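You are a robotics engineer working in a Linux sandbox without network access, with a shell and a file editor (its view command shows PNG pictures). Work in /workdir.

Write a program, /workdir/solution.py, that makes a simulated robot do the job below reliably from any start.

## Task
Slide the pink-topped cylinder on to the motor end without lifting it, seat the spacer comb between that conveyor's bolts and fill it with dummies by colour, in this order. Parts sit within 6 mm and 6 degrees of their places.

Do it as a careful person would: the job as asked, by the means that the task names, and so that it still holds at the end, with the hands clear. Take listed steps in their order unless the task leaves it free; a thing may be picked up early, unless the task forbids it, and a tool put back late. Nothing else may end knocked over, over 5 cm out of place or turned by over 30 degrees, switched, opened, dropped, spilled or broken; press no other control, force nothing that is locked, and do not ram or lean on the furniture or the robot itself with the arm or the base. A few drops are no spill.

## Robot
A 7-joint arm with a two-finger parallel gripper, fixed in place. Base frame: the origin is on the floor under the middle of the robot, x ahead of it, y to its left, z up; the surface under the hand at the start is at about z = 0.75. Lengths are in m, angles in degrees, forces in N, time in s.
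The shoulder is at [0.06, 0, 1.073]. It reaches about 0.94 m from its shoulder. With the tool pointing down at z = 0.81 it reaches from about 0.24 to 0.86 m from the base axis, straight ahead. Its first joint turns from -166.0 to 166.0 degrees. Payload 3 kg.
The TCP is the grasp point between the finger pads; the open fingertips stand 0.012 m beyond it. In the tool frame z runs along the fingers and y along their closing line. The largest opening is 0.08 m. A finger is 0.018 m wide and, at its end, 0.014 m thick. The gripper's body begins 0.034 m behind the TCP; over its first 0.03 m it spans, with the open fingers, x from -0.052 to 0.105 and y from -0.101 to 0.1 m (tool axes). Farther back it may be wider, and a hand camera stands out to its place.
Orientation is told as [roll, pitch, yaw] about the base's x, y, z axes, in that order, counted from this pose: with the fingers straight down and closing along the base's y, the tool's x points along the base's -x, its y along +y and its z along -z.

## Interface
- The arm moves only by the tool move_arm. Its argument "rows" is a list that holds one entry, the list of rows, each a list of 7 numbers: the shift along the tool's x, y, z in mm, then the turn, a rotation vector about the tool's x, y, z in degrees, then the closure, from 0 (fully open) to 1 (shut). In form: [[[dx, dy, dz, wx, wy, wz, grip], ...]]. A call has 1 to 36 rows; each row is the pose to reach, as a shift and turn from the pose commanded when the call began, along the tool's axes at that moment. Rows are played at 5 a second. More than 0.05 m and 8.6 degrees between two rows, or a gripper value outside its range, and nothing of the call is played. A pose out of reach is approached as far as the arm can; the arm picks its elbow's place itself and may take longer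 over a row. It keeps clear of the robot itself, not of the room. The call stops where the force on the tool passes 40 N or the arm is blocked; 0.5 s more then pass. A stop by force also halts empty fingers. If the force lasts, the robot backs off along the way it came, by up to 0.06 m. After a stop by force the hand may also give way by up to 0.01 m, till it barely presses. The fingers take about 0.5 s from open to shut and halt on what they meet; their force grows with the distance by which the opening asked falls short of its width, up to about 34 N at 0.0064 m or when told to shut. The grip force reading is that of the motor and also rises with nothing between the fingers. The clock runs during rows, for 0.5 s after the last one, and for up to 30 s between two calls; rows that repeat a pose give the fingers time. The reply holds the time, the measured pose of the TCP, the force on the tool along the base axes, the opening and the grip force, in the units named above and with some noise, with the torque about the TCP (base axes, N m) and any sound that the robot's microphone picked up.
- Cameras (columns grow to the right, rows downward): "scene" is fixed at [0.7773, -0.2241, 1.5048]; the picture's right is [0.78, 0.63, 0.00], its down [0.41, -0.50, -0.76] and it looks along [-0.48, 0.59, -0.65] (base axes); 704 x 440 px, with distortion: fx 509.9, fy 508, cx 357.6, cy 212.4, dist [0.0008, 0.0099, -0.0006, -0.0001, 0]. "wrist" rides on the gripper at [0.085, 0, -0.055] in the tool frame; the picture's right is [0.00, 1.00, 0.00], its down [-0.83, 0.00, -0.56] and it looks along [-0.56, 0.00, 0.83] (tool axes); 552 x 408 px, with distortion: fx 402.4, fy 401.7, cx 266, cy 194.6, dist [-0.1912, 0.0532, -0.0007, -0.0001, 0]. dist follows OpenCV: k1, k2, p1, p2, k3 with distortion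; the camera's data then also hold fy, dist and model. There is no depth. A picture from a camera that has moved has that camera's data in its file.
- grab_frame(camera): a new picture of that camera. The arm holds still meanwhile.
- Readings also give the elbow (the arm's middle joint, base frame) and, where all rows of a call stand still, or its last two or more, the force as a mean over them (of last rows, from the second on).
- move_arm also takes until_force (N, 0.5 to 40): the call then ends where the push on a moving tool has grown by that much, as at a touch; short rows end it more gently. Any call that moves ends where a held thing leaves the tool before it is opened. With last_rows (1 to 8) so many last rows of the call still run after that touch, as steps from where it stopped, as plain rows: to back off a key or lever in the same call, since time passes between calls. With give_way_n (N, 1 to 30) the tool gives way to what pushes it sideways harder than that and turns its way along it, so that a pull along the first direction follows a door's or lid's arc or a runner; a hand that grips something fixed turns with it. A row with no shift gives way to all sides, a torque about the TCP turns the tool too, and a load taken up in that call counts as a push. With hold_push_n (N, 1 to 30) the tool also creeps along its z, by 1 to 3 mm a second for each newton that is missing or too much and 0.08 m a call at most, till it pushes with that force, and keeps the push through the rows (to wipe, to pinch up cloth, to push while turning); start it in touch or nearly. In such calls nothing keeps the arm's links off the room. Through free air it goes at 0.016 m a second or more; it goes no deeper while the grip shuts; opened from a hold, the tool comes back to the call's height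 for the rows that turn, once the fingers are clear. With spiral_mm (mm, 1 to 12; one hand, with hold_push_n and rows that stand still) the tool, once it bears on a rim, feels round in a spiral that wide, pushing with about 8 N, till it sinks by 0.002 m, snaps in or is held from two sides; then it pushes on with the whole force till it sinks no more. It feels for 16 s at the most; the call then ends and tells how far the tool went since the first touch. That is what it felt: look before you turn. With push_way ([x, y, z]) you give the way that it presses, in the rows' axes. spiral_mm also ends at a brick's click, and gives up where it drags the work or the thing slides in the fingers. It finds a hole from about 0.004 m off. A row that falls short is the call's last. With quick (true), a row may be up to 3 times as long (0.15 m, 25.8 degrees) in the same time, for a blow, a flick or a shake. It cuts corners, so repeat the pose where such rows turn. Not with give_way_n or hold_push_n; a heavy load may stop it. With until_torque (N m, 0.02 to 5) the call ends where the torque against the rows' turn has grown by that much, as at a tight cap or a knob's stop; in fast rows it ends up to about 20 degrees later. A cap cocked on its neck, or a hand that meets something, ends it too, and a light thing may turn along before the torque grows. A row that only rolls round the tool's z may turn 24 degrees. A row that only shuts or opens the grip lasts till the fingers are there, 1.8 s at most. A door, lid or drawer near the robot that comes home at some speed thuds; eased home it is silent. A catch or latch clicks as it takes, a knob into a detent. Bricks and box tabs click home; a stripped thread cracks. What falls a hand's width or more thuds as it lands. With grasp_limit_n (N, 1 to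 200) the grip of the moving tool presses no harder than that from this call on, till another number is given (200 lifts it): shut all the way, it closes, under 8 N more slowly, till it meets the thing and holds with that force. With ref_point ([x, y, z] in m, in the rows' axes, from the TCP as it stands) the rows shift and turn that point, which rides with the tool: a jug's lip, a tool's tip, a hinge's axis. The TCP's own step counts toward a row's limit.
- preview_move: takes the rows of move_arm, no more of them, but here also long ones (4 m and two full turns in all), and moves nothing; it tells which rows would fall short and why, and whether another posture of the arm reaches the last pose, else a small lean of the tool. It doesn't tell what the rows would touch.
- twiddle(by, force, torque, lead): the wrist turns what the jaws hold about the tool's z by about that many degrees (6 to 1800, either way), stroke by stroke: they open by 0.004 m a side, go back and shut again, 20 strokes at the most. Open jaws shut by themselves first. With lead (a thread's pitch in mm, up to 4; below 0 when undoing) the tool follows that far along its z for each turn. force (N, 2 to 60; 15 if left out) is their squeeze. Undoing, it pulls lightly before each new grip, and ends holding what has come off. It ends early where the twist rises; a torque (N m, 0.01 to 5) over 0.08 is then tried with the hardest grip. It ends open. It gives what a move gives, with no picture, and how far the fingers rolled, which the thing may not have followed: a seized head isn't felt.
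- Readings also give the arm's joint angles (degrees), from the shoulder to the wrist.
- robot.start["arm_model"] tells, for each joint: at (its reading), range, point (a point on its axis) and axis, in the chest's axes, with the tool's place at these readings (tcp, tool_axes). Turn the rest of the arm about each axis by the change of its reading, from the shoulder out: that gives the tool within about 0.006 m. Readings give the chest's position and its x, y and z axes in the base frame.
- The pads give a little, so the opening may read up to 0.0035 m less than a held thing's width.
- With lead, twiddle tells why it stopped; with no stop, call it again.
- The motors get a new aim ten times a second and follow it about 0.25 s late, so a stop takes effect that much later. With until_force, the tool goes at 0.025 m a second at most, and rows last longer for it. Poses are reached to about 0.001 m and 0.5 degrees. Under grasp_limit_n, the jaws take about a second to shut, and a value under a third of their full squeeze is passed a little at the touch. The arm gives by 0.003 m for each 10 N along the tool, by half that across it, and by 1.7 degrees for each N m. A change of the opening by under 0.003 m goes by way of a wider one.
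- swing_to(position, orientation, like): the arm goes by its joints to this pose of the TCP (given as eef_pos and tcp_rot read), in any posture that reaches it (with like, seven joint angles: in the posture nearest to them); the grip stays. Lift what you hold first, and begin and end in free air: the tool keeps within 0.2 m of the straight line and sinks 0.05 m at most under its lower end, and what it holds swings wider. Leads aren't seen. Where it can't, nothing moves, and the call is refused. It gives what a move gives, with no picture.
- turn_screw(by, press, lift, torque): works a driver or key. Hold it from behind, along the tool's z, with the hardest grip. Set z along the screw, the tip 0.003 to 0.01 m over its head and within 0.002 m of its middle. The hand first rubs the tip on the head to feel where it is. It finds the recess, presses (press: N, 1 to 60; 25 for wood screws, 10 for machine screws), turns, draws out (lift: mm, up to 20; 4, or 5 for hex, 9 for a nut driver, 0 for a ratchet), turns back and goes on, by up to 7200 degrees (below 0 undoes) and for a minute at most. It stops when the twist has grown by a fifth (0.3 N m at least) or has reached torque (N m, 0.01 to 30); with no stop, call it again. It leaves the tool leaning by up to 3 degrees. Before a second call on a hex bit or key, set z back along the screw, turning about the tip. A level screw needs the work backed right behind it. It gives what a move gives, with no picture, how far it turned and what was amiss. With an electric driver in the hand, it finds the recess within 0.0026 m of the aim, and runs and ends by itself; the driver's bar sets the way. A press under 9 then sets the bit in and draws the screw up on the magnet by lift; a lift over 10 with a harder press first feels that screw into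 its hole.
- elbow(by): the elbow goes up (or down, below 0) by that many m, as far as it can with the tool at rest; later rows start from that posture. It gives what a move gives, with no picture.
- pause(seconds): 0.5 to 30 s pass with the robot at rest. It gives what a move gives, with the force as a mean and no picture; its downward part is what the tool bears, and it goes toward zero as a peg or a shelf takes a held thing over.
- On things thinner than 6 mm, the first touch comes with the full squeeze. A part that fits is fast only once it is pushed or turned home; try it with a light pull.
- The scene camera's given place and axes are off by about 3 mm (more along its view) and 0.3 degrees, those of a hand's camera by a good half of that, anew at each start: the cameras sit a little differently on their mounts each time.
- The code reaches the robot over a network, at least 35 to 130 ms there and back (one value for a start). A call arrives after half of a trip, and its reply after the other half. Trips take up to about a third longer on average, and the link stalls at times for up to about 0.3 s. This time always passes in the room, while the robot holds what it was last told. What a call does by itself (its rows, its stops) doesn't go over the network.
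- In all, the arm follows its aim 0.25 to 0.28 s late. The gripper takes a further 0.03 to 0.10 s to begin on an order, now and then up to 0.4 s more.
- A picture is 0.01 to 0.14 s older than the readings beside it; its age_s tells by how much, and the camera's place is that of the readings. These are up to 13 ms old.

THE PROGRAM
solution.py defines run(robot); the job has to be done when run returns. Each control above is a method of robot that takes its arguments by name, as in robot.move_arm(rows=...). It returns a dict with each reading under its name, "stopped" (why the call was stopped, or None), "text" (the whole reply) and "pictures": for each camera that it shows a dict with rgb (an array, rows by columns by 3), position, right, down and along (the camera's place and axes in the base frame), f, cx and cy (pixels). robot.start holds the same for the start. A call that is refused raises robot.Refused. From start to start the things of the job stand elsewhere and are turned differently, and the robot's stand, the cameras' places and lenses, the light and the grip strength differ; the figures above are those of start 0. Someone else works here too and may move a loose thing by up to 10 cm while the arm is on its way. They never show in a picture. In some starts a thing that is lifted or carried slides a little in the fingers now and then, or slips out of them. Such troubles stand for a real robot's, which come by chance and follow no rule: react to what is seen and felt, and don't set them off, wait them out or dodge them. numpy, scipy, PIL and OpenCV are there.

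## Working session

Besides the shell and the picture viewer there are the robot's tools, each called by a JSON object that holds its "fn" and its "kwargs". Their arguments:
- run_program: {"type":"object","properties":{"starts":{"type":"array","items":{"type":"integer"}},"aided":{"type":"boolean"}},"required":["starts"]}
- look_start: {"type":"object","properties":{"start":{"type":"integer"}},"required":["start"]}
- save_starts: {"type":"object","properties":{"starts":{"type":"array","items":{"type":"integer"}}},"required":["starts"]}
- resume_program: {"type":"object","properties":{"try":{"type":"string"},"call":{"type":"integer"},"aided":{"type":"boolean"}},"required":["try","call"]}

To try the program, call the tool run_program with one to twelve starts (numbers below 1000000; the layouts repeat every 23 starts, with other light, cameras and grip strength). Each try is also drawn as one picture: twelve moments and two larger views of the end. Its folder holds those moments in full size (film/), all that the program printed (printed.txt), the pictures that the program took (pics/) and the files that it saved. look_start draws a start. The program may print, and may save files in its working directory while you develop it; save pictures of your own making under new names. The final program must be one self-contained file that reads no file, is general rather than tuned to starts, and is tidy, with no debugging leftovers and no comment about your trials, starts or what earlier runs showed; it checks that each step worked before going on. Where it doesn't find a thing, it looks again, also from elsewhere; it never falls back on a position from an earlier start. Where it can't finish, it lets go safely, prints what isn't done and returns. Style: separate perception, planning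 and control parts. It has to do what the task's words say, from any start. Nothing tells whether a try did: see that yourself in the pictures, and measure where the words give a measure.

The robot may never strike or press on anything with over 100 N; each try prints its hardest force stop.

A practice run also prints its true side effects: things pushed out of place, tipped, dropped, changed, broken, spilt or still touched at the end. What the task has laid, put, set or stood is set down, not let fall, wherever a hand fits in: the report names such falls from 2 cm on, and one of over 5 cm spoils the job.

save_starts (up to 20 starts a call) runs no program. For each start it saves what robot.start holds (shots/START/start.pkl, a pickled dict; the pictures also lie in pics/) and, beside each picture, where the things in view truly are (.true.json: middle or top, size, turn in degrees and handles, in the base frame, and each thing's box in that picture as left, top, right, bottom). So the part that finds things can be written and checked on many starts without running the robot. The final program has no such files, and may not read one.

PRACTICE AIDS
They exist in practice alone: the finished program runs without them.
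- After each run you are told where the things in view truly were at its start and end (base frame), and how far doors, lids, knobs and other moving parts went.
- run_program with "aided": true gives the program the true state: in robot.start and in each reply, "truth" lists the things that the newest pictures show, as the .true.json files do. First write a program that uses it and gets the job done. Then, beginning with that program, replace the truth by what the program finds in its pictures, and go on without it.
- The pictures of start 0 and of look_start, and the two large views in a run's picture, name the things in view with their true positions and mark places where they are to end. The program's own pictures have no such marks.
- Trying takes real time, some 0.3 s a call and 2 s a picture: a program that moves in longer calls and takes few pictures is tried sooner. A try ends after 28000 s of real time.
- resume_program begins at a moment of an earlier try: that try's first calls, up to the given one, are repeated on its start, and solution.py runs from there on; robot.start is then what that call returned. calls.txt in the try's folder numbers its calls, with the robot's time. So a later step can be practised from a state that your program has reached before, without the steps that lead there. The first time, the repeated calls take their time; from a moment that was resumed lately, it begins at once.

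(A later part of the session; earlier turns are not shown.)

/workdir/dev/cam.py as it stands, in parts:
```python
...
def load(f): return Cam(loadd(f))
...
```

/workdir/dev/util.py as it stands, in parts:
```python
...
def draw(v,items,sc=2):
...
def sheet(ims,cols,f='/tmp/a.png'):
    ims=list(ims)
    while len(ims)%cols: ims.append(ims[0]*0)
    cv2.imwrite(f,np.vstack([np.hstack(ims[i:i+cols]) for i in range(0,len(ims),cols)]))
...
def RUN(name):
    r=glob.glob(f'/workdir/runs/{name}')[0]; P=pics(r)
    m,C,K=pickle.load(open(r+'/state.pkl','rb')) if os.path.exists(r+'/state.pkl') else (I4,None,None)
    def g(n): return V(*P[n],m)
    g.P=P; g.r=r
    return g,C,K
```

```bash
cd /workdir/dev; cat p4_job.py; cat x_dev.py; cat util.py; cat mk.sh; cat rep.py
```

```text
# ======================================================================================
# Control: looking round the bench
# ======================================================================================

class Bench:
    """Takes the hand camera to where the parts can be seen."""

    def __init__(self, arm):
        self.arm = arm
        self.conveyor = None

    @property
    def heading(self):
        return bearing(self.conveyor[:2, 0])

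    @property
    def table(self):
        return self.conveyor[2, 3] - RAIL_HEIGHT

    @property
    def seat(self):
        return raised(self.conveyor, COMB_SEATED)

    def look_at(self, point, yaw, distance, pitch=0.0):
        self.arm.travel(viewpoint(self.arm.camera, point, yaw, distance, pitch))
        return self.arm.look()

    def look_along(self, x, y=-0.01, turn=0, distance=0.27):
        """Look at a place in the conveyor's frame, from across the belt or turned from there."""
        point = to_base(self.conveyor, [x, y, -0.02])
        return self.look_at(point, self.heading + 90 + turn, distance)

    def table_views(self, x):
        """Pictures of the table before the conveyor, the first of them level with x."""
        for along, y, turn in ((x, -0.22, 0), (0.0, -0.05, 20), (0.25, -0.22, 40),
                               (-0.2, -0.22, 40), (0.1, -0.35, 70), (0.4, -0.2, 0)):
            yield self.look_along(along, y, turn, 0.38)

    def find_conveyor(self):
        comb = find_comb(self.arm.scene(), TABLE_Z + COMB_HEIGHT)
        ahead = bearing((self.arm.pose if comb is None else comb)[:2, 3]) - 15
        views = []
        for turn in (0, -25, 25, -50, 50, -75):
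            self.arm.travel(pose_at([0, 0, 0], ahead + turn) @ tool_at([0.42, 0, 1.17], 0))
            views.append(self.arm.look())
            for pose in find_conveyors(views):
                if to_local(pose, [0, 0, 0])[1] < 0:
                    return pose
        raise Trouble("the conveyor is not to be seen")

    def find_comb(self):
        for view in self.table_views(-0.12):
            for z in (self.table + COMB_HEIGHT, self.seat[2, 3]):
                pose = find_comb(view, z)
                if pose is not None:
                    note('comb', S(self.conveyor, pose))  #DEV
                    if tilt(pose) < 2:
                        pose = pose_at(pose[:3, 3], bearing(pose[:2, 0]))
                    backward = pose[:2, 0] @ self.conveyor[:2, 0] < 0
                    return pose @ pose_at([0, 0, 0], 180 * backward)
        raise Trouble("the comb is not to be seen")

    def find_cylinder(self, x):
        for along, turn in ((x, 0), (0.0, 0), (-x, 0), (x, 50), (0.0, 50), (-x, 50)):
            pose = find_cylinder(self.look_along(along, turn=turn), self.conveyor)
            if pose is not None:
                note('cyl', to_local(self.conveyor, pose[:3, 3]) / MM)  #DEV
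                return pose
        raise Trouble("the cylinder is not to be seen on the belt")

    def loose_dummies(self, view):
        return [(colour, pose) for colour in DUMMIES for pose in find_dummies(view, colour, self.table)
                if to_local(self.conveyor, pose[:3, 3])[1] < -BOLT_TIPS_Y - RADIUS]

    def find_dummy(self, colour):
        """The pose of a loose dummy of this colour, and the poses of its neighbours."""
        for overview in self.table_views(0.12):
            for place in [pose for name, pose in self.loose_dummies(overview) if name == colour]:
                view = self.look_at(place[:3, 3], self.heading + 90 + INSERT_TURN, 0.3)
                found = sorted(self.loose_dummies(view), key=lambda item: gap(item[1], place))
                note('dummies', [(k, to_local(self.conveyor, p[:3, 3])[:2]) for k, p in found])  #DEV
                for name, pose in found:
                    if name == colour:
                        return pose, [other for _, other in found if other is not pose]
        raise Trouble(f"no {colour} dummy is to be seen")

    def survey(self):
        """Measure the conveyor, and with it how the hand camera sits on its mount."""
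        self.conveyor = self.find_conveyor()
        views = [self.look_along(0.17, turn=turn) for turn in (50, 0)]
        comb = self.find_comb()
        around = [self.look_at(comb[:3, 3], bearing(comb[:2, 3]) + turn, 0.3, pitch)
                  for turn, pitch in ((-50, 20), (20, -8), (80, 25), (130, 0))]
        views += around + [self.look_along(-0.18, turn=turn) for turn in (55, -40, 0)]
        leeway = (10, 10, 5, 0.01, 0.01, 3)
        fits = fit_together([Guess(conveyor_outline, self.conveyor, leeway, views),
                             Guess(comb_outline, comb, leeway, around)], 8, MOUNT_LEEWAY)
        note('survey', fits[0].support, fits[1].support, S(np.eye(4), views[0].mount), fits[0].pose[:3, 3])  #DEV
        if fits[0].support < 0.7 or fits[1].support < 0.85:
            raise Trouble("the pictures do not agree with each other")
        self.conveyor, self.arm.mount = fits[0].pose, views[0].mount


# ======================================================================================
# Control: handling a part
# ======================================================================================

class Hand:
    """Takes a part, keeps track of how it sits in the fingers, and sets it down."""

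    def __init__(self, arm):
        self.arm = arm
        self.part = None
        self.held = None        # its pose in the tool frame
        self.origin = None      # where it was taken from

    def tool_for(self, pose, height=0.0):
        """The tool pose that has the part at this height above the pose."""
        return raised(pose, height) @ np.linalg.inv(self.held)

    def holding(self):
        return self.part is not None and abs(self.arm.opening - self.part.width) < 4 * MM

    def confirm(self, part, pose):
        """Measure anew a part that should still be where it was seen."""
        result = fit(part.outline, pose, ON_LEVEL[:5] + part.play[5:], [self.arm.look()], 12)
        note('confirm', part.name, result.seen, result.support, S(pose, result.pose))  #DEV
        if result.seen < 20 or result.support < 0.65:
            raise Trouble(f"the {part.name} is no longer where it was seen")
        return result.pose

    def grasp(self, part, pose, tool):
        arm = self.arm
        self.held = np.linalg.inv(tool) @ pose
        arm.open_to(part.width + 30 * MM)
        arm.travel(raised(tool, 55 * MM))
        pose = self.confirm(part, pose)
        arm.go(self.tool_for(pose), 0.04, until_force=6)
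        arm.settle(self.tool_for(pose), 1 * MM)
        self.origin = self.confirm(part, pose)
        if gap(self.origin, pose) > 3 * MM:
            raise Trouble(f"the {part.name} is not between the fingers")
        arm.open_to(0)
        self.part, self.held = part, np.linalg.inv(arm.pose) @ self.origin
        self.check_hold()

    def check_hold(self):
        """Measure how the part sits in the fingers. Returns the picture."""
        part, view, pose = self.part, self.arm.look(), self.arm.pose @ self.held
        result = fit(part.outline, pose, (2, 2, 0.3, 0.01, 0.01, part.play[5]), [view], 8)
        note('hold', self.arm.opening, result.seen, result.support, S(pose, result.pose))  #DEV
        if result.support < 0.7 or abs(step_between(pose, result.pose)[1]) > 1.5 * MM:
            slid = fit(part.outline, pose, part.play, [view], 24)
            note('SLID', result.support, slid.seen, slid.support, S(pose, slid.pose))  #DEV
            if slid.support >= result.support:
                result = slid
        if not self.holding() or result.support < 0.5:
            raise Trouble(f"the {part.name} has slipped")
        self.held = np.linalg.inv(self.arm.pose) @ result.pose
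        return view

    def carry_over(self, pose, height):
        """Take the part to this height above the pose. Returns a picture from there."""
        self.arm.rise()
        self.check_hold()
        self.arm.travel(self.tool_for(pose, height))
        return self.check_hold()

    def lower_into(self, pose):
        """Lower the part into its place; if it lands on the rim, lift it and aim again."""
        arm, entry = self.arm, self.part.entry
        for shift in RETRY_SHIFTS:
            aim = pose @ pose_at([*shift, 0])
            arm.go(self.tool_for(aim, entry + 15 * MM), 0.06)
            self.check_hold()
            arm.settle(self.tool_for(aim, entry + 3 * MM), 0.5 * MM)
            touched = arm.move(self.tool_for(aim, -8 * MM), 0.01, until_force=5)
            note('lowered', self.part.name, S(pose, arm.pose @ self.held))  #DEV
            if not self.holding():
                raise Trouble(f"the {self.part.name} has slipped")
            if touched and (arm.pose @ self.held - pose)[2, 3] < 4 * MM:
                return
        raise Trouble(f"the {self.part.name} does not go into its place")

    def release(self):
        self.arm.open_to(self.part.width + 16 * MM)
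        self.part = None
        self.arm.rise()

    def let_go(self):
        """Set down what is held where it was picked up, and take the hand clear."""
        if self.holding() and self.part is not CYLINDER:
            self.arm.travel(self.tool_for(self.origin, 30 * MM))
            self.arm.move(self.tool_for(self.origin, -20 * MM), 0.015, until_force=5)
        if self.part is not None:
            self.release()
        self.arm.rise()


# ======================================================================================
# Control: the job
# ======================================================================================

Step = namedtuple("Step", "name action check")


class Job:
    def __init__(self, robot):
        self.arm = Arm(robot)
        self.bench = Bench(self.arm)
        self.hand = Hand(self.arm)
        self.comb = None

    def steps(self):
        return [Step("find the conveyor", self.bench.survey, None),
                Step("slide the cylinder to the motor end", self.slide_cylinder, self.cylinder_is_home),
                Step("seat the comb", self.seat_comb, self.comb_is_seated),
                *(Step(f"put a {colour} dummy into hole {number}", partial(self.fill_hole, x, colour),
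                       partial(self.hole_is_filled, x, colour))
                  for number, (x, colour) in enumerate(HOLES, 1))]

    def slide_cylinder(self):
        arm, hand = self.arm, self.hand
        cylinder = self.bench.find_cylinder(-0.18)
        places = slide_places(self.bench.conveyor, cylinder)
        tool = grip_pose(CYLINDER, cylinder, places[-1])
        hand.grasp(CYLINDER, cylinder, tool)
        for place in places:
            target = pose_at((place - tool @ hand.held)[:3, 3]) @ tool
            # A light push straight down keeps the cylinder on the belt all the way.
            arm.go(at_height(target, arm.aim[2, 3]), 0.04, until_force=15,
                   hold_push_n=3, push_way=(-tool[2, :3]).tolist())
            hand.check_hold()
        hand.release()

    def cylinder_is_home(self):
        place = to_local(self.bench.conveyor, self.bench.find_cylinder(0.18)[:3, 3])
        return np.linalg.norm(place[:2] - MOTOR_END) < 3.5 * MM

    def seat_comb(self):
        comb, seat = self.bench.find_comb(), self.bench.seat
        self.hand.grasp(COMB, comb, grip_pose(COMB, comb, seat))
        self.hand.carry_over(seat, 50 * MM)
        self.hand.lower_into(seat)
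        self.hand.release()

    def comb_is_seated(self):
        seat = self.bench.seat
        result = fit(comb_outline, seat, (5, 5, 5, 3, 3, 3),
                     [self.bench.look_along(0, 0, turn) for turn in (0, 40)])
        note('seated', result.support, S(seat, result.pose))  #DEV
        self.comb = at_height(pose_at(result.pose[:3, 3], bearing(result.pose[:2, 0])), seat[2, 3])
        error = np.abs(step_between(seat, result.pose) / LEEWAY_UNITS)
        return result.support > 0.4 and (error < [4.5, 2, 2, 2, 1, 1]).all()

    def fill_hole(self, x, colour):
        part, hand = DUMMIES[colour], self.hand
        dummy = turned_for_grip(part, *self.bench.find_dummy(colour), self.bench.conveyor)
        hand.grasp(part, dummy, grip_pose(part, dummy, dummy))
        view = hand.carry_over(dummy_place(self.comb, x), 80 * MM)
        view.hide(to_base(self.arm.pose @ hand.held, drum(RADIUS + 2 * MM, HALF_HEIGHT + 2 * MM)))
        result = fit(comb_outline, self.comb, (2, 2, 0.02, 0.01, 0.01, 0.2), [view], 12)
        note('hole', result.seen, result.support, S(dummy_place(self.comb, x), dummy_place(result.pose, x)))  #DEV
        if result.seen < 40 or result.support < 0.6:
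            raise Trouble("the hole is not where it was seen")
        self.comb = result.pose
        hand.lower_into(dummy_place(self.comb, x))
        hand.release()

    def hole_is_filled(self, x, colour):
        place = dummy_place(self.comb, x)
        outline = dummy_outline(colour, sunk=DUMMIES[colour].entry + 20 * MM)
        result = fit(outline, place, (5, 5, 5, 0.01, 0.01, 0.01), [self.bench.look_along(x, 0, 20)])
        note('filled', result.seen, result.support, S(place, result.pose))  #DEV
        return result.support > 0.6 and np.linalg.norm((result.pose - place)[:3, 3]) < 5 * MM

    def attempt(self, step):
        """Do a step until its check passes."""
        for _ in range(6):
            try:
                step.action()
                done = True
            except Trouble as trouble:
                print(f"While trying to {step.name}: {trouble}.")
                note('TROUBLE', trouble)  #DEV
                self.hand.let_go()
                done = False
            if step.check() if step.check else done:
                return
        raise Trouble(f"it was not possible to {step.name}")


def run(robot):
    job = Job(robot)
    steps = job.steps()
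    undone = list(steps)
    try:
        for step in steps:
            job.attempt(step)
            undone.remove(step)
            save(job)  #DEV
        undone = [step for step in reversed(steps) if step.check and not step.check()]
    except (Trouble, robot.Refused) as trouble:
        print(f"Giving up: {trouble}.")
        with suppress(Trouble, robot.Refused):
            job.hand.let_go()
    print(f"Not done: {'; '.join(step.name for step in undone)}." if undone else "The job is done.")


# ---- development instrumentation ----
import pickle, traceback
np.set_printoptions(precision=2, suppress=True, linewidth=200)
_log = open('log.txt', 'w'); _n = [0]
def S(a, b): return step_between(a, b) / LEEWAY_UNITS
def note(*a): print('   ', *[round(float(x), 4) if isinstance(x, (float, np.floating)) else x for x in a], file=_log, flush=True)
def save(job): pickle.dump((job.arm.mount, job.bench.conveyor, job.comb), open('state.pkl', 'wb'))
class _Spy:
    def __init__(s, r): s.r = r; s.start = r.start; s.Refused = r.Refused
    def __getattr__(s, name):
        def f(**k):
            out = getattr(s.r, name)(**k); _n[0] += 1
            o = {a: b for a, b in k.items() if a not in ('rows', 'push_way')}
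            if 'eef_pos' in out:
                print(_n[0], name[:4], len(k['rows'][0]) if 'rows' in k else '', o or '', 't', out['time'], (np.array(out['eef_pos']) * 1000).round(1), out['tcp_rot'], 'F', out['contact_force'], 'T', out['wrist_torque'], 'w', out['grip_width'], out['grasp_force'], 'J', np.array(out['joint angles']).round().astype(int), (out['stopped'] or '')[:48], {a: b for a, b in out.items() if a not in ('time', 'eef_pos', 'tcp_rot', 'contact_force', 'wrist_torque', 'grip_width', 'grasp_force', 'joint angles', 'elbow', 'chest position', 'chest axes', 'stopped', 'text', 'pictures', 'taken', 'mean force', "joints allow a turn about the tool's z of")} or '', file=_log, flush=True)
                print(_n[0], out['text'], file=open('texts.txt', 'a'))
            else: print(_n[0], name, file=_log, flush=True)
            return out
        return f
_run = run
def run(robot):
    try: _run(_Spy(robot))
    except Exception: print(traceback.format_exc()[-600:])
from sol import *
import glob,json,pickle,sys
from cam import loadd
np.set_printoptions(precision=2,suppress=True,linewidth=200)
CAM=np.eye(4); CAM[:3,:3]=Rotation.from_matrix(np.array([[0,1,0],[-.827,0,-.5622],[-.5622,0,.827]]).T).as_matrix(); CAM[:3,3]=[.085,0,-.0542]
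def V(f,opening=.08,mount=np.eye(4)):
    v=View(loadd(f),mount); v.tool=v.reported@np.linalg.inv(CAM); v.hide_fingers(v.tool,opening); v.f=f; return v
def draw(v,items,sc=2):
    im=cv2.resize(cv2.imread(v.f),None,fx=sc,fy=sc,interpolation=cv2.INTER_CUBIC)
    cs,_=cv2.findContours(cv2.resize(v.clear,None,fx=sc,fy=sc).astype(np.uint8),cv2.RETR_LIST,cv2.CHAIN_APPROX_NONE); cv2.drawContours(im,cs,-1,(255,255,0),1)
    for o,pose in items:
        P,off,_=edge_offsets(v,o,pose,3)
        if len(P):
          for (x,y),e in zip((v.project(P)+.5)*sc-.5,off): cv2.circle(im,(int(round(x)),int(round(y))),1,(0,255,0) if abs(e)<1.2 else (0,255,255) if np.isfinite(e) else (0,0,0),-1)
    cv2.putText(im,v.f.split('runs/')[-1],(4,14),0,0.45,(0,255,255),1)
    return im
def sheet(ims,cols,f='/tmp/a.png'):
    ims=list(ims)
    while len(ims)%cols: ims.append(ims[0]*0)
    cv2.imwrite(f,np.vstack([np.hstack(ims[i:i+cols]) for i in range(0,len(ims),cols)]))
def S(a,b): return step_between(a,b)/LEEWAY_UNITS
I4=np.eye(4)
import re,os
def pics(r):
    """call number -> (file, opening)"""
    fs=sorted((f for f in glob.glob(r+'/pics/*.png') if '/000_' not in f),key=lambda f:int(os.path.basename(f).split('_')[0])); out={}; w=.08; k=0
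    for l in open(r+'/log.txt'):
        m=re.search(r' w ([-\d.]+) ',l)
        if m: w=float(m.group(1))
        if 'grab_frame' in l and k<len(fs): out[int(l.split()[0])]=(fs[k],w); k+=1
    return out
def RUN(name):
    r=glob.glob(f'/workdir/runs/{name}')[0]; P=pics(r)
    m,C,K=pickle.load(open(r+'/state.pkl','rb')) if os.path.exists(r+'/state.pkl') else (I4,None,None)
    def g(n): return V(*P[n],m)
    g.P=P; g.r=r
    return g,C,K
#!/bin/bash
cd /workdir/dev; cat p0_head.py p1_perc.py p2_plan.py p3_ctrl.py $(ls p4_job.py 2>/dev/null) > sol.py; cat sol.py "$@" > ../solution.py
import sys,glob,re,numpy as np
for r in sorted(glob.glob(f'/workdir/runs/{sys.argv[1]}*'),key=lambda r:int(r.split('start')[-1])):
    L=open(r+'/log.txt').read().split('\n'); n=0; ev=[]; F=0; sup={}; low=[]; j3=0
    for l in L:
        if l[:1].isdigit(): n=int(l.split()[0])
        m=re.search(r'F \[([^\]]*)\]',l)
        if m: F=max(F,np.linalg.norm(eval(m.group(1))))
        m=re.search(r'J \[([^\]]*)\]',l)
        if m: j3=max(j3,abs(int(m.group(1).split()[2])))
        w=l.split()
        if not w: continue
        if w[0] in('SLID','TROUBLE','LYING','NOTE') or 'sound' in l or ('reach' in l and ' elbo ' not in l): ev.append(f'   {n} '+(l.strip() if not l[0].isdigit() else l[l.index(' J '):])[:130])
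        if w[0] in('hold','hole','filled','seated','confirm'):
            s=float(l[:l.index('[')].split()[-1]); sup[w[0]]=min(sup.get(w[0],1),round(s,2))
        if w[0]=='lowered': v=[float(x) for x in l[l.index('[')+1:-1].split()]; low.append('%s%.1f/%.1f'%(w[1][0],np.hypot(*v[:2]),v[2]))
        if w[0]=='cyl': cyl=l.strip()
    print(r.split('/')[-1],'F%.0f J3 %d'%(F,j3),*[f'{k}={v}' for k,v in sup.items()],*low)
    for e in ev[:14]: print(e)
```

```bash
cd /workdir/runs/016_start16; ls; cat printed.txt; sed -n '/^135 /,/^166 /p' log.txt | cut -c1-260; grep -E '^14[3-6] ' -A12 texts.txt | head -80
```

```text
calls.txt
film
film.png
log.txt
pics
printed.txt
solution.py
state.pkl
texts.txt
While trying to put a red dummy into hole 1: the red dummy is no longer where it was seen.
While trying to put a red dummy into hole 1: stopped in row 8: the held thing left the tool; the commanded pose is now the measured one.
While trying to put a purple dummy into hole 2: stopped in row 10: the held thing left the tool; the commanded pose is now the measured one.
While trying to put a purple dummy into hole 2: the purple dummy is no longer where it was seen.
While trying to put a purple dummy into hole 2: the purple dummy is no longer where it was seen.
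While trying to put a purple dummy into hole 2: the purple dummy is no longer where it was seen.
While trying to put a purple dummy into hole 2: the purple dummy is no longer where it was seen.
While trying to put a purple dummy into hole 2: the purple dummy is no longer where it was seen.
Giving up: it was not possible to put a purple dummy into hole 2.
Not done: put a purple dummy into hole 2; put a purple dummy into hole 3; put a red dummy into hole 4.
135 move 5  t 228.1 [584.4 140.8 976. ] [-0.3, 0.0, 103.6] F [-0.6, -1.0, -0.1] T [0.04, 0.0, -0.02] w 0.069 0.1 J [ 70  10 -56 126  11  48 -97]  
136 move 6  t 229.9 [585.5 140.  857. ] [0.0, 0.1, 103.2] F [-0.9, 0.0, 0.2] T [0.01, 0.0, 0.01] w 0.069 0.1 J [  59   26  -43  127   30   37 -109]  
137 grab_frame
    confirm purple dummy 130 0.9923 [-0.04 -0.27 -0.    0.   -0.    0.  ]
138 move 12 {'until_force': 6} t 233.5 [585.2 140.1 801.8] [0.0, 0.1, 103.2] F [-0.5, -0.4, -1.1] T [-0.04, 0.01, -0.02] w 0.069 0.0 J [  53   33  -36  126   37   32 -114]  
139 move 2  t 234.6 [585.2 140.2 801.9] [0.0, 0.1, 103.8] F [-0.7, -0.6, 0.5] T [0.01, 0.0, 0.0] w 0.069 0.1 J [  53   33  -35  126   37   32 -114]  
140 grab_frame
    confirm purple dummy 87 1.0 [-0.18 -0.32 -0.   -0.   -0.    0.  ]
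141 move 3  t 236.4 [585.2 140.2 801.8] [0.0, 0.1, 103.7] F [0.7, -0.4, 0.8] T [-0.01, 0.01, 0.02] w 0.039 32.0 J [  53   33  -35  126   37   32 -114]  
142 grab_frame
    hold 0.039 61 1.0 [-0.41 -0.03 -0.   -0.   -0.    0.  ]
143 move 12  t 239.7 [584.3 140.4 974.8] [0.0, 0.1, 103.7] F [0.3, -0.1, 0.2] T [0.01, -0.01, -0.01] w 0.039 32.0 J [ 69  10 -55 126  11  48 -97]  
144 grab_frame
    hold 0.039 61 1.0 [ 0.12  0.28  0.09  0.   -0.   -0.  ]
145 move 18  t 242.3 [568.9 327.9 975.4] [0.2, 0.4, 104.2] F [-0.9, 1.5, -1.0] T [-0.1, -0.08, 0.0] w 0.0 25.3 J [ 75  22 -46 112  19  54 -84] stopped in row 10: the held thing left the tool; {'heard': 'thud, thud', 'stopped in row 10': 'the held thing left th
    TROUBLE stopped in row 10: the held thing left the tool; the commanded pose is now the measured one
146 move 3  t 243.9 [570.5 324.3 976.7] [0.1, 0.3, 103.9] F [0.0, 0.3, -0.7] T [0.01, 0.01, 0.03] w 0.0548 0.1 J [ 75  22 -46 112  19  54 -84]  
147 move 9  t 246.4 [528.3 513.8 995.3] [-0.2, 0.4, 65.0] F [-0.6, 0.2, 0.5] T [0.01, -0.02, -0.01] w 0.0548 0.1 J [ 81  38 -43  86  26  67 -32]  
148 elbo  {'by': 0.2} t 247.8 [528.2 513.7 995.4] [-0.2, 0.4, 65.0] F [0.5, -0.2, -0.3] T [0.04, 0.02, 0.03] w 0.0548 0.0 J [ 67  32 -24  87  14  64 -25]  {'out of reach, approached as far as the arm can': 'row 1'}
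149 grab_frame
    filled 59 0.1356 [-1.58 -0.83 -1.91 -0.   -0.   -0.  ]
150 move 14  t 251.4 [ 420.5  213.9 1086.9] [0.2, 0.2, 45.0] F [-0.5, -0.9, -0.1] T [-0.01, -0.03, -0.01] w 0.0548 0.1 J [ 63 -26 -29 140 -14  65  -3]  
151 grab_frame
152 move 9  t 254.3 [ 491.8  395.5 1085.4] [-0.2, -0.2, 64.9] F [-0.5, -0.2, -0.4] T [0.01, -0.05, -0.02] w 0.0548 0.0 J [ 70   6 -28 109   3  65 -25]  
153 grab_frame
154 move 9  t 257.2 [596.7 264.4 979.1] [0.2, -0.1, 104.9] F [-0.4, -0.6, 0.4] T [-0.01, -0.03, 0.0] w 0.0548 0.0 J [ 56  17 -31 114  11  53 -86]  
155 grab_frame
    dummies [('purple', array([ 0.14, -0.15])), ('red', array([ 0.13, -0.21]))]
156 move 3  t 258.8 [596.7 264.5 979.1] [0.2, -0.1, 104.9] F [0.2, 0.4, 0.6] T [-0.02, -0.03, 0.0] w 0.0691 0.2 J [ 56  17 -31 114  11  53 -86]  
157 move 12  t 261.9 [576.1 343.3 975.2] [-0.1, 0.0, 50.8] F [0.4, -0.1, -0.2] T [-0.01, 0.03, -0.01] w 0.0691 0.0 J [ 67  22 -36 109  16  54 -27]  
158 move 6  t 263.7 [576.5 342.4 857.7] [-0.1, 0.0, 50.8] F [0.2, -0.4, -0.1] T [0.02, 0.0, 0.04] w 0.0691 0.1 J [ 63  33 -31 111  24  42 -33]  
159 grab_frame
    confirm purple dummy 130 0.8769 [-0.48 -0.74 -0.    0.    0.   -0.  ]
160 move 12 {'until_force': 6} t 267.3 [576.3 342.5 801.6] [-0.1, 0.0, 50.8] F [-0.2, 0.3, -0.4] T [-0.01, 0.0, -0.01] w 0.0691 0.0 J [ 61  40 -28 110  29  38 -36]  
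161 move 2  t 268.4 [574.5 342.6 801.8] [-0.1, 0.0, 50.9] F [0.5, -0.5, 0.0] T [0.0, 0.02, 0.01] w 0.0691 0.0 J [ 61  40 -28 110  29  37 -36]  
162 grab_frame
    confirm purple dummy 85 0.3176 [-0.11  1.41  0.   -0.   -0.    0.  ]
    TROUBLE the purple dummy is no longer where it was seen
163 move 12  t 271.6 [574.5 342.6 975.5] [-0.1, 0.0, 50.8] F [-1.2, 0.0, 0.3] T [0.0, -0.04, 0.02] w 0.0691 0.0 J [ 67  22 -37 109  16  54 -27]  
164 move 8  t 274.0 [528.7 511.9 995.8] [0.2, 0.1, 64.6] F [0.8, -0.5, -0.5] T [0.02, 0.02, -0.02] w 0.0691 0.1 J [ 70  33 -28  88  17  64 -26]  
165 elbo  {'by': 0.2} t 275.2 [528.6 512.  995.9] [0.1, 0.1, 64.6] F [-0.2, -0.5, 0.9] T [0.0, 0.0, 0.0] w 0.0691 0.1 J [ 61  31 -17  88  10  63 -23]  {'out of reach, approached as far as the arm can': 'row 1'}
166 grab_frame
143 time: 239.7
eef_pos: [0.5843, 0.1404, 0.9748]
tcp_rot: [0.0, 0.1, 103.7]
contact_force: [0.3, -0.1, 0.2]
wrist_torque: [0.01, -0.01, -0.01]
grip_width: 0.039
grasp_force: 32.0
joint angles: [69.0, 10.3, -54.9, 126.0, 11.1, 48.5, -96.6]
elbow: [0.1608, 0.073, 1.3749]
joints allow a turn about the tool's z of: [250.0, -110.0]
chest position: [0.0002, -0.0, 1.0732]
chest axes: [[1.0, 0.0, 0.0], [0.0, 1.0, 0.0], [0.0, 0.0, 1.0]]
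145 time: 242.3
eef_pos: [0.5689, 0.3279, 0.9754]
tcp_rot: [0.2, 0.4, 104.2]
contact_force: [-0.9, 1.5, -1.0]
wrist_torque: [-0.1, -0.08, 0.0]
grip_width: 0.0
grasp_force: 25.3
joint angles: [75.3, 22.0, -45.8, 111.7, 18.9, 54.5, -83.9]
elbow: [0.1598, 0.151, 1.3434]
joints allow a turn about the tool's z of: [220.0, -130.0]
chest position: [-0.0001, 0.0003, 1.0732]
chest axes: [[1.0, 0.0002, 0.0003], [-0.0002, 1.0, -0.0002], [-0.0003, 0.0002, 1.0]]
heard: thud, thud
--
146 time: 243.9
eef_pos: [0.5705, 0.3243, 0.9767]
tcp_rot: [0.1, 0.3, 103.9]
contact_force: [0.0, 0.3, -0.7]
mean force: [-0.05, -0.14, -0.23]
wrist_torque: [0.01, 0.01, 0.03]
grip_width: 0.0548
grasp_force: 0.1
joint angles: [75.1, 21.8, -46.0, 111.9, 18.8, 54.3, -83.9]
elbow: [0.1615, 0.1458, 1.3446]
joints allow a turn about the tool's z of: [220.0, -130.0]
chest position: [0.0002, -0.0, 1.0732]
chest axes: [[1.0, 0.0, 0.0], [0.0, 1.0, 0.0], [0.0, 0.0, 1.0]]
```

```bash
cd /workdir/dev; cat > t12.py <<'E'
from util import *
g,C,K=RUN('016_start16')
ns=[n for n in sorted(g.P) if 130<=n<=166]
print(ns)
sheet([draw(g(n),[],1) for n in ns[:9]],3)
E
python t12.py
```

```text
[131, 133, 137, 140, 142, 144, 149, 151, 153, 155, 159, 162, 166]
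```

View /tmp/a.png

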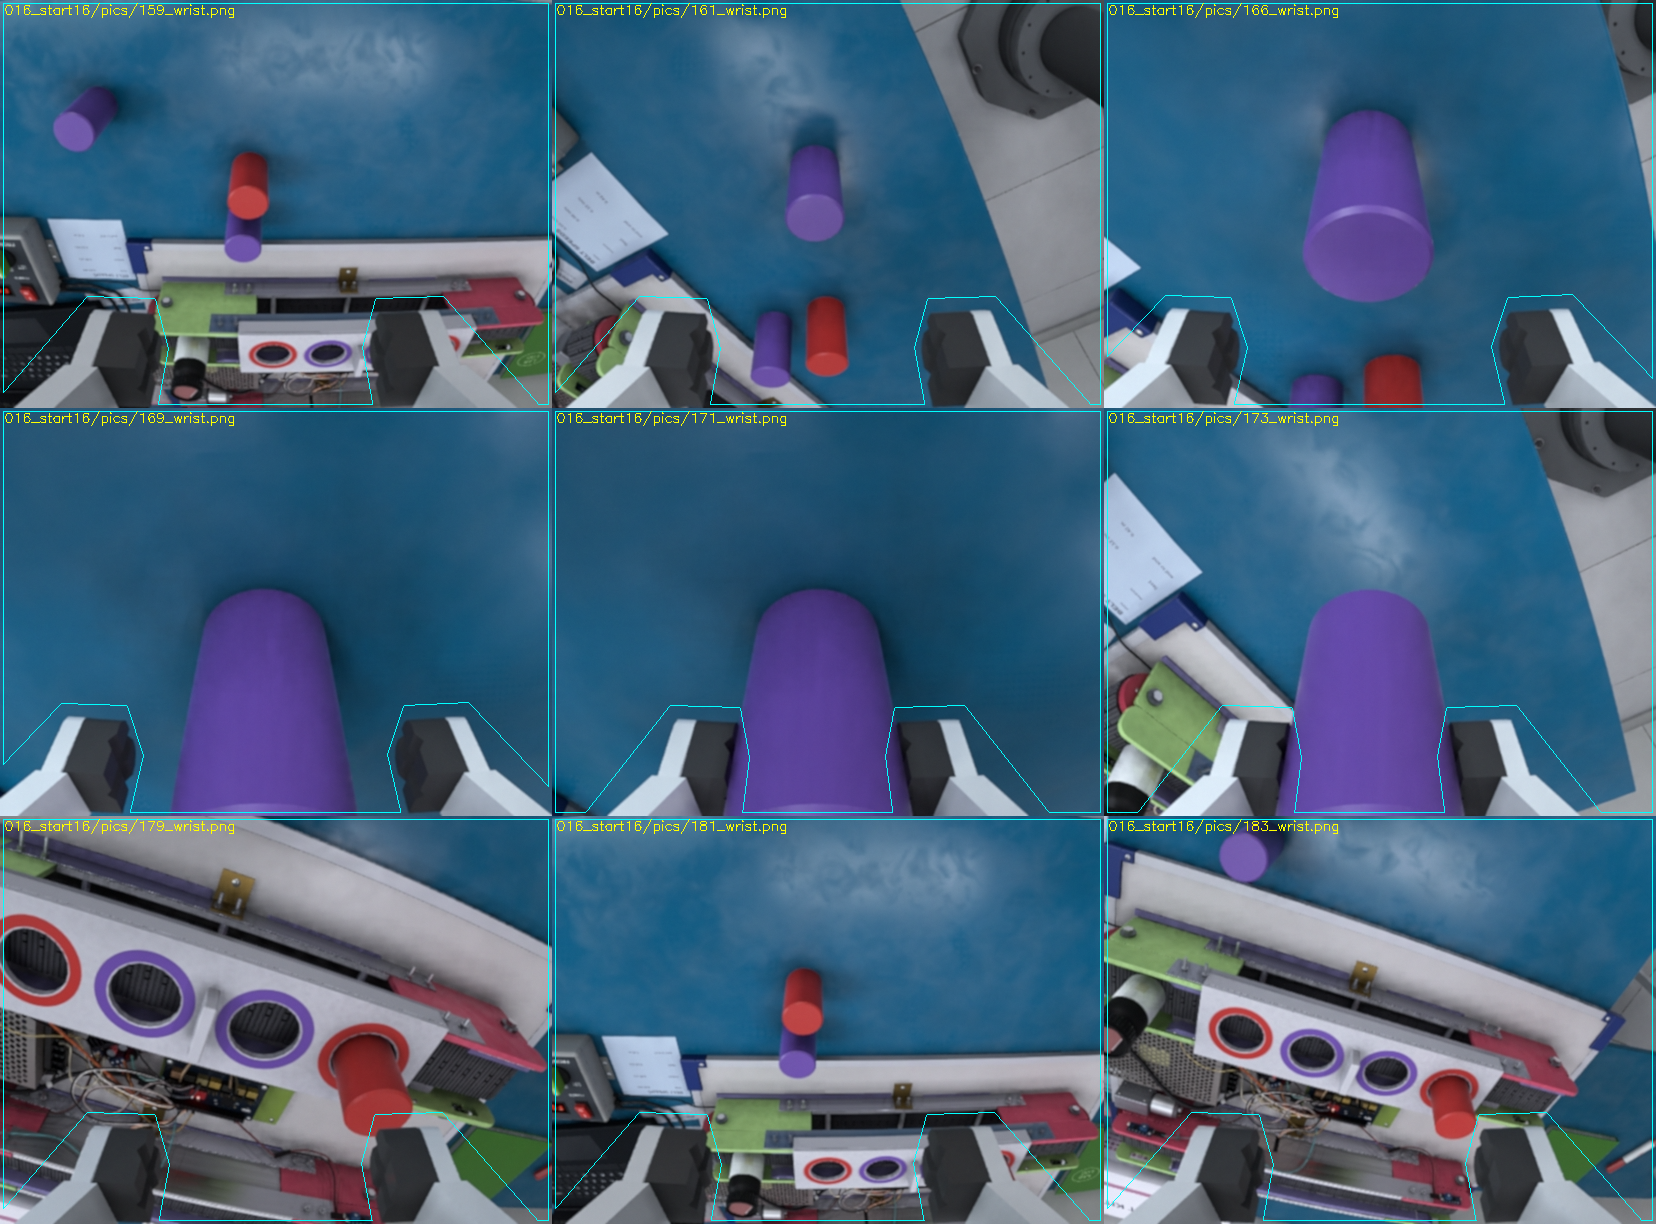

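```bash
cd /workdir/dev; cat > t12.py <<'E'
from util import *
g,C,K=RUN('016_start16')
h,_,_=RUN('016_start8')
sheet([draw(g(n),[],1) for n in (155,159,162)]+[draw(h(n),[],1) for n in [m for m in sorted(h.P) if 78<=m<=95][:3]],3)
E
python t12.py; for r in ../runs/01[3-6]*; do grep -B3 'held thing' $r/log.txt | grep -v TROUBLE | cut -c1-230 | sed "s|^|$(basename $r) |"; done
```

```text
015_start2 154 move 3  t 231.4 [639.9 204.3 800.6] [0.0, 0.1, 47.7] F [0.5, -0.4, 0.8] T [-0.01, 0.0, -0.01] w 0.039 36.9 J [ 34  36 -15 112  16  34 -38]  
015_start2 155 grab_frame
015_start2     hold 0.039 61 0.9836 [-0.01 -1.18  0.12  0.    0.   -0.  ]
015_start2 156 move 12  t 233.8 [639.2 204.8 934.8] [0.0, 0.0, 47.7] F [-0.3, 0.5, 2.2] T [-0.01, -0.09, -0.02] w 0.0 28.7 J [ 38  22 -19 112  10  48 -34] stopped in row 9: the held thing left the tool;  {'stopped in row 9': 'the held thing 
015_start7 58 move 3  t 93.8 [498.6  56.4 784.9] [-0.1, -0.3, 1.0] F [0.1, -1.0, 0.0] T [0.04, 0.03, 0.02] w 0.0079 40.9 J [  9  19  -2 147   2  14   5]  
015_start7 59 grab_frame
015_start7     hold 0.0079 194 0.9897 [-0.95 -0.18  0.19  0.   -0.   -0.05]
015_start7 60 move 13  t 96.5 [498.3  55.8 916.7] [-0.1, -0.5, 1.0] F [0.2, 0.9, 0.1] T [0.0, 0.0, -0.01] w 0.0 32.3 J [ 10  -3  -2 148   0  34   7] stopped in row 9: the held thing left the tool;  {'stopped in row 9': 'the held thing left t
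015_start7 --
015_start7 127 move 3  t 196.9 [398.3  31.6 801.2] [0.0, 0.0, 64.3] F [-0.1, 0.8, 0.0] T [0.02, 0.01, -0.01] w 0.0384 41.2 J [ -4   7   7 166  -6   8 -54]  
015_start7 128 grab_frame
015_start7     hold 0.0384 60 1.0 [ 0.18  0.92  0.02 -0.    0.    0.  ]
015_start7 129 move 12  t 199.2 [396.8  31.5 918.6] [-0.3, -0.2, 64.3] F [-1.7, 0.0, 0.9] T [0.0, -0.09, 0.02] w 0.0 30.8 J [ -4 -21  11 166   7  34 -64] stopped in row 9: the held thing left the tool;  {'stopped in row 9': 'the held thing l
016_start16 96 move 3  t 165.6 [523.6 311.3 801.9] [0.1, 0.0, 40.7] F [1.1, 0.5, -0.8] T [0.02, -0.01, 0.0] w 0.0389 31.8 J [ 58  31 -22 124  23  30 -23]  
016_start16 97 grab_frame
016_start16     hold 0.0389 62 1.0 [-2.11 -0.06 -0.03 -0.   -0.    0.  ]
016_start16 98 move 12  t 168.0 [524.4 310.2 906.2] [0.1, -0.2, 40.7] F [1.2, -0.5, 2.1] T [0.02, 0.0, -0.03] w 0.0002 25.0 J [ 62  17 -28 125  13  40 -16] stopped in row 8: the held thing left the tool;  {'stopped in row 8': 'the held thing 
016_start16 --
016_start16 143 move 12  t 239.7 [584.3 140.4 974.8] [0.0, 0.1, 103.7] F [0.3, -0.1, 0.2] T [0.01, -0.01, -0.01] w 0.039 32.0 J [ 69  10 -55 126  11  48 -97]  
016_start16 144 grab_frame
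016_start16     hold 0.039 61 1.0 [ 0.12  0.28  0.09  0.   -0.   -0.  ]
016_start16 145 move 18  t 242.3 [568.9 327.9 975.4] [0.2, 0.4, 104.2] F [-0.9, 1.5, -1.0] T [-0.1, -0.08, 0.0] w 0.0 25.3 J [ 75  22 -46 112  19  54 -84] stopped in row 10: the held thing left the tool; {'heard': 'thud, thud', 'stopped in ro
```

View /tmp/a.png

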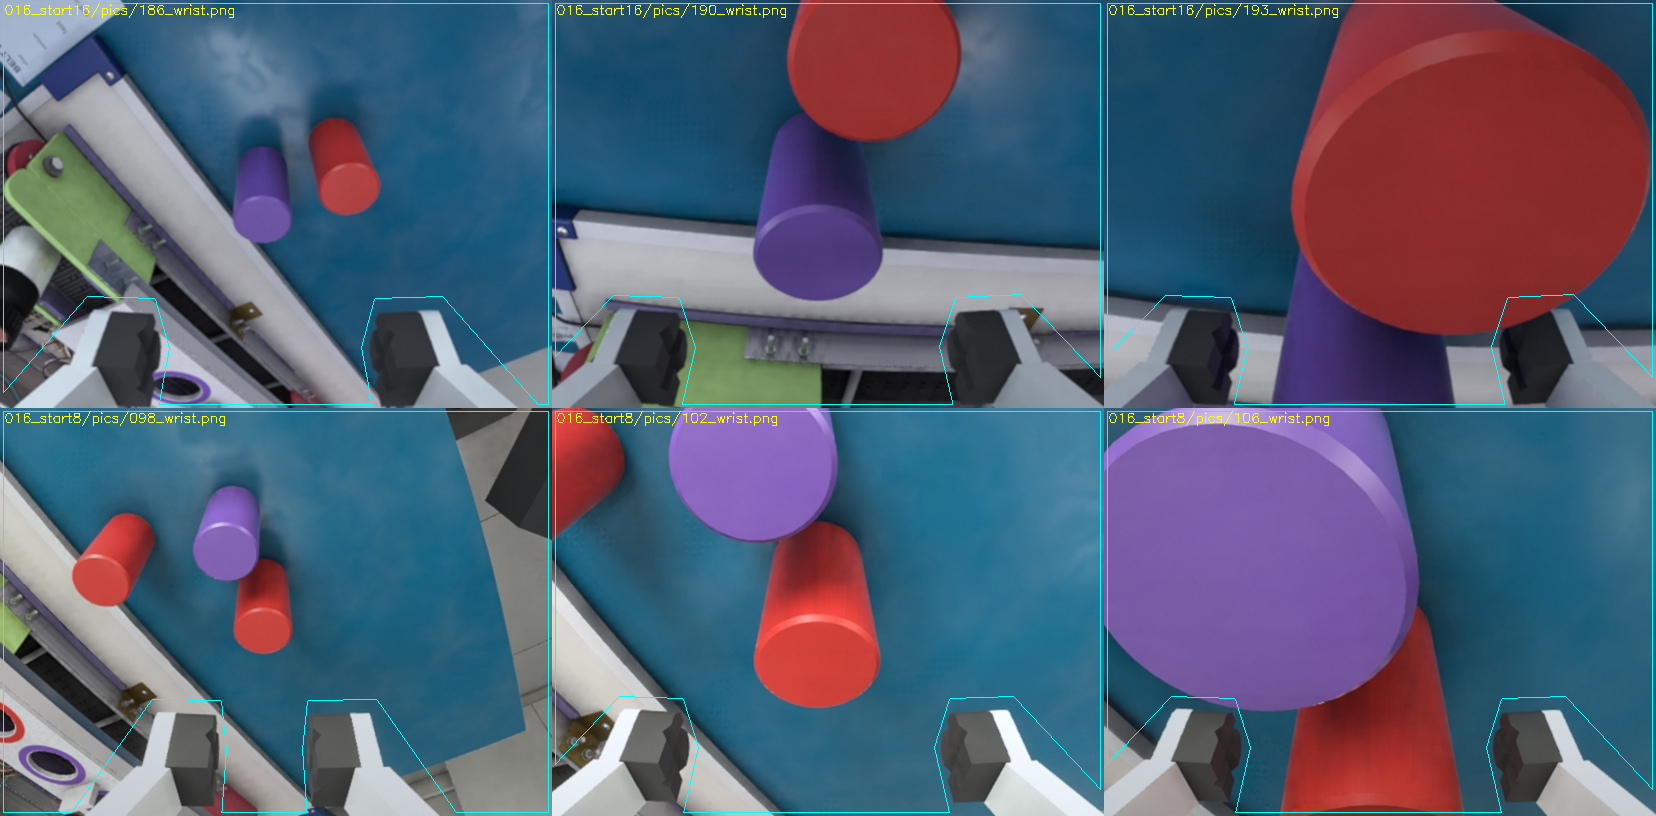

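```bash
cd /workdir/dev; cat x_probe.py; sed -n '143,147p' ../runs/016_start16/calls.txt | cut -c1-1500; ls ../runs/016_start16/pics | sed -n '60,90p' | tr '\n' ' '; ls ../runs/016_start16/film
```

```text
def run(robot):
    arm=Arm(robot); f=open('log.txt','w')
    def sw():
        axis=unit(to_base(arm.pose,[0,0,-WRIST_LENGTH])-SHOULDER); side=unit(np.cross([0,0,1],axis)); e=np.array(arm.readings['elbow'])-SHOULDER
        return round(np.degrees(np.arctan2(e@side,e@np.cross(axis,side))))
    def rep(t): r=arm.readings; print(t,r['time'],r['eef_pos'],r['tcp_rot'],np.round(r['joint angles']),r['elbow'],sw(),r['stopped'],file=f,flush=True)
    def el(b):
        try: arm.readings=robot.elbow(by=b); rep(f'elbow {b}'); print('     ',[l for l in arm.readings['text'].split('\n') if l.split(':')[0] not in arm.readings],file=f)
        except Exception as e: print('refused',b,e,file=f)
    rep('0'); el(.003); el(.01); el(.2); el(.2)
    for p,y,pt in (([.55,.29,.975],115,0),([.62,.5,.975],115,0),([.55,.4,1.0],45,0),([.48,.14,1.08],45,0),([.6,.2,1.1],45,20),([.4,.1,.975],115,0)):
        arm.go(tool_at(p,y,pt)); rep('go'); el(.2)
143 239.7 s move_arm
144 239.8 s grab_frame
145 242.3 s move_arm
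146 243.9 s move_arm
147 246.4 s move_arm
078_wrist.png 081_wrist.json 081_wrist.png 088_wrist.json 088_wrist.png 091_wrist.json 091_wrist.png 093_wrist.json 093_wrist.png 096_wrist.json 096_wrist.png 100_wrist.json 100_wrist.png 104_wrist.json 104_wrist.png 107_wrist.json 107_wrist.png 109_wrist.json 109_wrist.png 114_wrist.json 114_wrist.png 117_wrist.json 117_wrist.png 120_wrist.json 120_wrist.png 125_wrist.json 125_wrist.png 128_wrist.json 128_wrist.png 130_wrist.json 130_wrist.png 00_0s.png
01_23s.png
02_47s.png
03_73s.png
04_100s.png
05_119s.png
06_148s.png
07_174s.png
08_217s.png
09_272s.png
10_317s.png
11_382s.png
```

View /workdir/runs/016_start16/film.png

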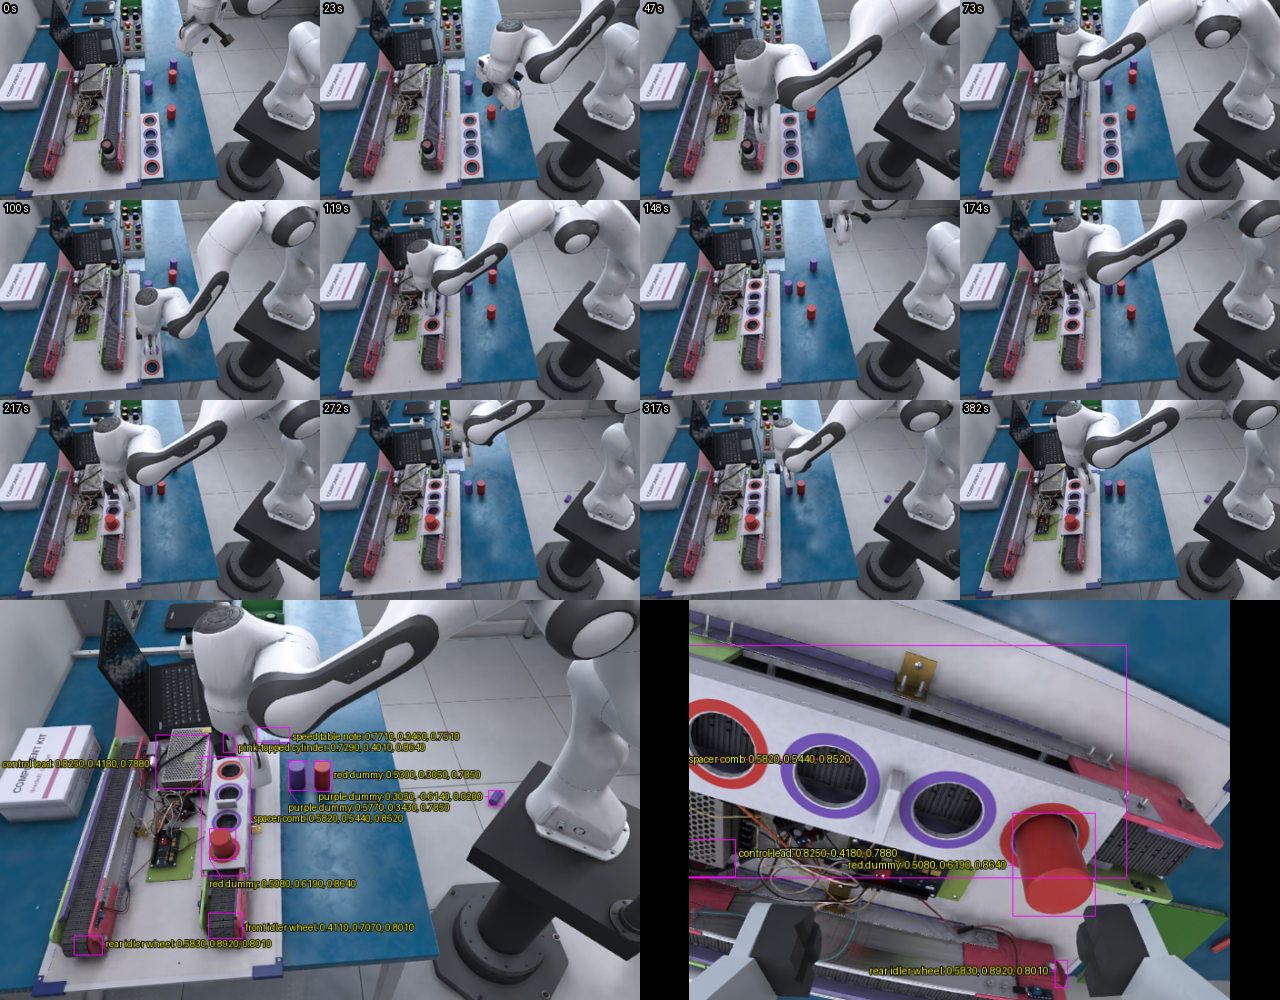

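```bash
cd /workdir/dev; cat > x_probe.py <<'E'

def run(robot):
    f=open('log.txt','w')
    for k in range(14):
        r=robot.grab_frame(camera='scene')
        print(k,r.get('time'),[(t['name'],{a:b for a,b in t.items() if a not in('name','box')}) for t in (r['truth'] if isinstance(r['truth'],list) else r['truth']['scene']) if 'purple' in t['name']],file=f,flush=True)
        if k>6: robot.pause(seconds=0.5)
E
./mk.sh x_probe.py; python - <<'E'
import json,glob
f=glob.glob('/workdir/shots/0/pics/*scene*.true.json')[0]
d=json.load(open(f)); print(type(d), str(d)[:700])
E
```

```text
<class 'dict'> {'time_s': 0.0, 'things': [{'name': 'pink-topped cylinder', 'centre': [0.361, 0.628, 0.864], 'size': [0.04, 0.04, 0.07], 'yaw': -45.0, 'tilt': 0, 'foot_top_z': [0.829, 0.899], 'box': [439, 155, 461, 182]}, {'name': 'spacer comb', 'centre': [0.303, 0.47, 0.771], 'size': [0.292, 0.081, 0.043], 'yaw': -45.0, 'tilt': 0, 'foot_top_z': [0.75, 0.793], 'box': [358, 181, 416, 276]}, {'name': 'red dummy', 'centre': [0.304, 0.227, 0.785], 'size': [0.04, 0.04, 0.07], 'yaw': 1.0, 'tilt': 0, 'foot_top_z': [0.75, 0.82], 'box': [297, 261, 320, 301]}, {'name': 'purple dummy', 'centre': [0.544, 0.247, 0.785], 'size': [0.04, 0.04, 0.07], 'yaw': -144.0, 'tilt': 0, 'foot_top_z': [0.75, 0.82], 'box': [408, 320, 4
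```

{"fn": "resume_program", "kwargs": {"try": "016_start16", "call": 145, "aided": true}}

```text
start 16: the program ran to its end; ended at 252 s after 21 calls; force stops 0; side effects: dummy1 on the floor; picture: runs/017_start16/film.png
truly, at the start (base frame, m): pink-topped cylinder middle [0.432, 0.699, 0.864], turned -45.0 degrees; spacer comb middle [0.375, 0.547, 0.771], turned -45.0 degrees; red dummy middle [0.4, 0.386, 0.785], turned -131.0 degrees; purple dummy middle [0.586, 0.14, 0.785], turned 143.0 degrees; purple dummy middle [0.577, 0.343, 0.785], turned 153.0 degrees; red dummy middle [0.535, 0.212, 0.785], turned -173.0 degrees
truly, at the end (base frame, m): pink-topped cylinder middle [0.729, 0.401, 0.864], turned -45.0 degrees; spacer comb middle [0.582, 0.544, 0.852], turned -45.0 degrees; red dummy middle [0.508, 0.619, 0.864], turned -130.0 degrees; purple dummy middle [0.305, -0.614, 0.02], turned 3.0 degrees; purple dummy middle [0.577, 0.343, 0.785], turned 153.0 degrees; red dummy middle [0.53, 0.305, 0.785], turned -170.0 degrees; pink-spot cap middle [0.729, 0.401, 0.896], turned -45.0 degrees; front drive wheel middle [0.747, 0.371, 0.801], turned to 0.0 degrees (shut 0.0, open 360.0); sensor lead middle [0.751, 0.358, 0.759]; speed table note middle [0.771, 0.246, 0.751], its own corners [[0.698, 0.244, 0.75], [0.769, 0.174, 0.75], [0.843, 0.248, 0.75], [0.773, 0.319, 0.75]], 100% lying open; control lead middle [0.825, 0.418, 0.788]; pin note middle [0.829, 0.319, 0.75], its own corners [[0.783, 0.331, 0.75], [0.858, 0.281, 0.75], [0.875, 0.307, 0.75], [0.8, 0.357, 0.75]], 100% lying open; power switch middle [0.862, 0.212, 0.796], turned to 11.0 degrees (shut -11.0, open 11.0); wiring list middle [0.928, 0.425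, 0.75], turned -42.0 degrees
truly, parts that move: front drive wheel turns from 0 (shut) to 360 (open) degrees: 0 at the start, 0 to 0 on the way, 0 at the end; power switch turns from -11 (shut) to 11 (open) degrees: 11 at the start, 11 to 11 on the way, 11 at the end; front belt selector turns from -45 (shut) to 45 (open) degrees: 0 at the start, 0 to 0 on the way, 0 at the end; rear belt selector turns from -45 (shut) to 45 (open) degrees: 0 at the start, 0 to 0 on the way, 0 at the end; front idler wheel turns from 0 (shut) to 360 (open) degrees: 0 at the start, 0 to 0 on the way, 0 at the end; rear idler wheel turns from 0 (shut) to 360 (open) degrees: 0 at the start, 0 to 0 on the way, 0 at the end; speed dial turns from 0 (shut) to 180 (open) degrees: 90 at the start, 90 to 90 on the way, 90 at the end; jog button slides from 0 (shut) to 3 (open) mm: -0 at the start, -0 to -0 on the way, -0 at the end
```

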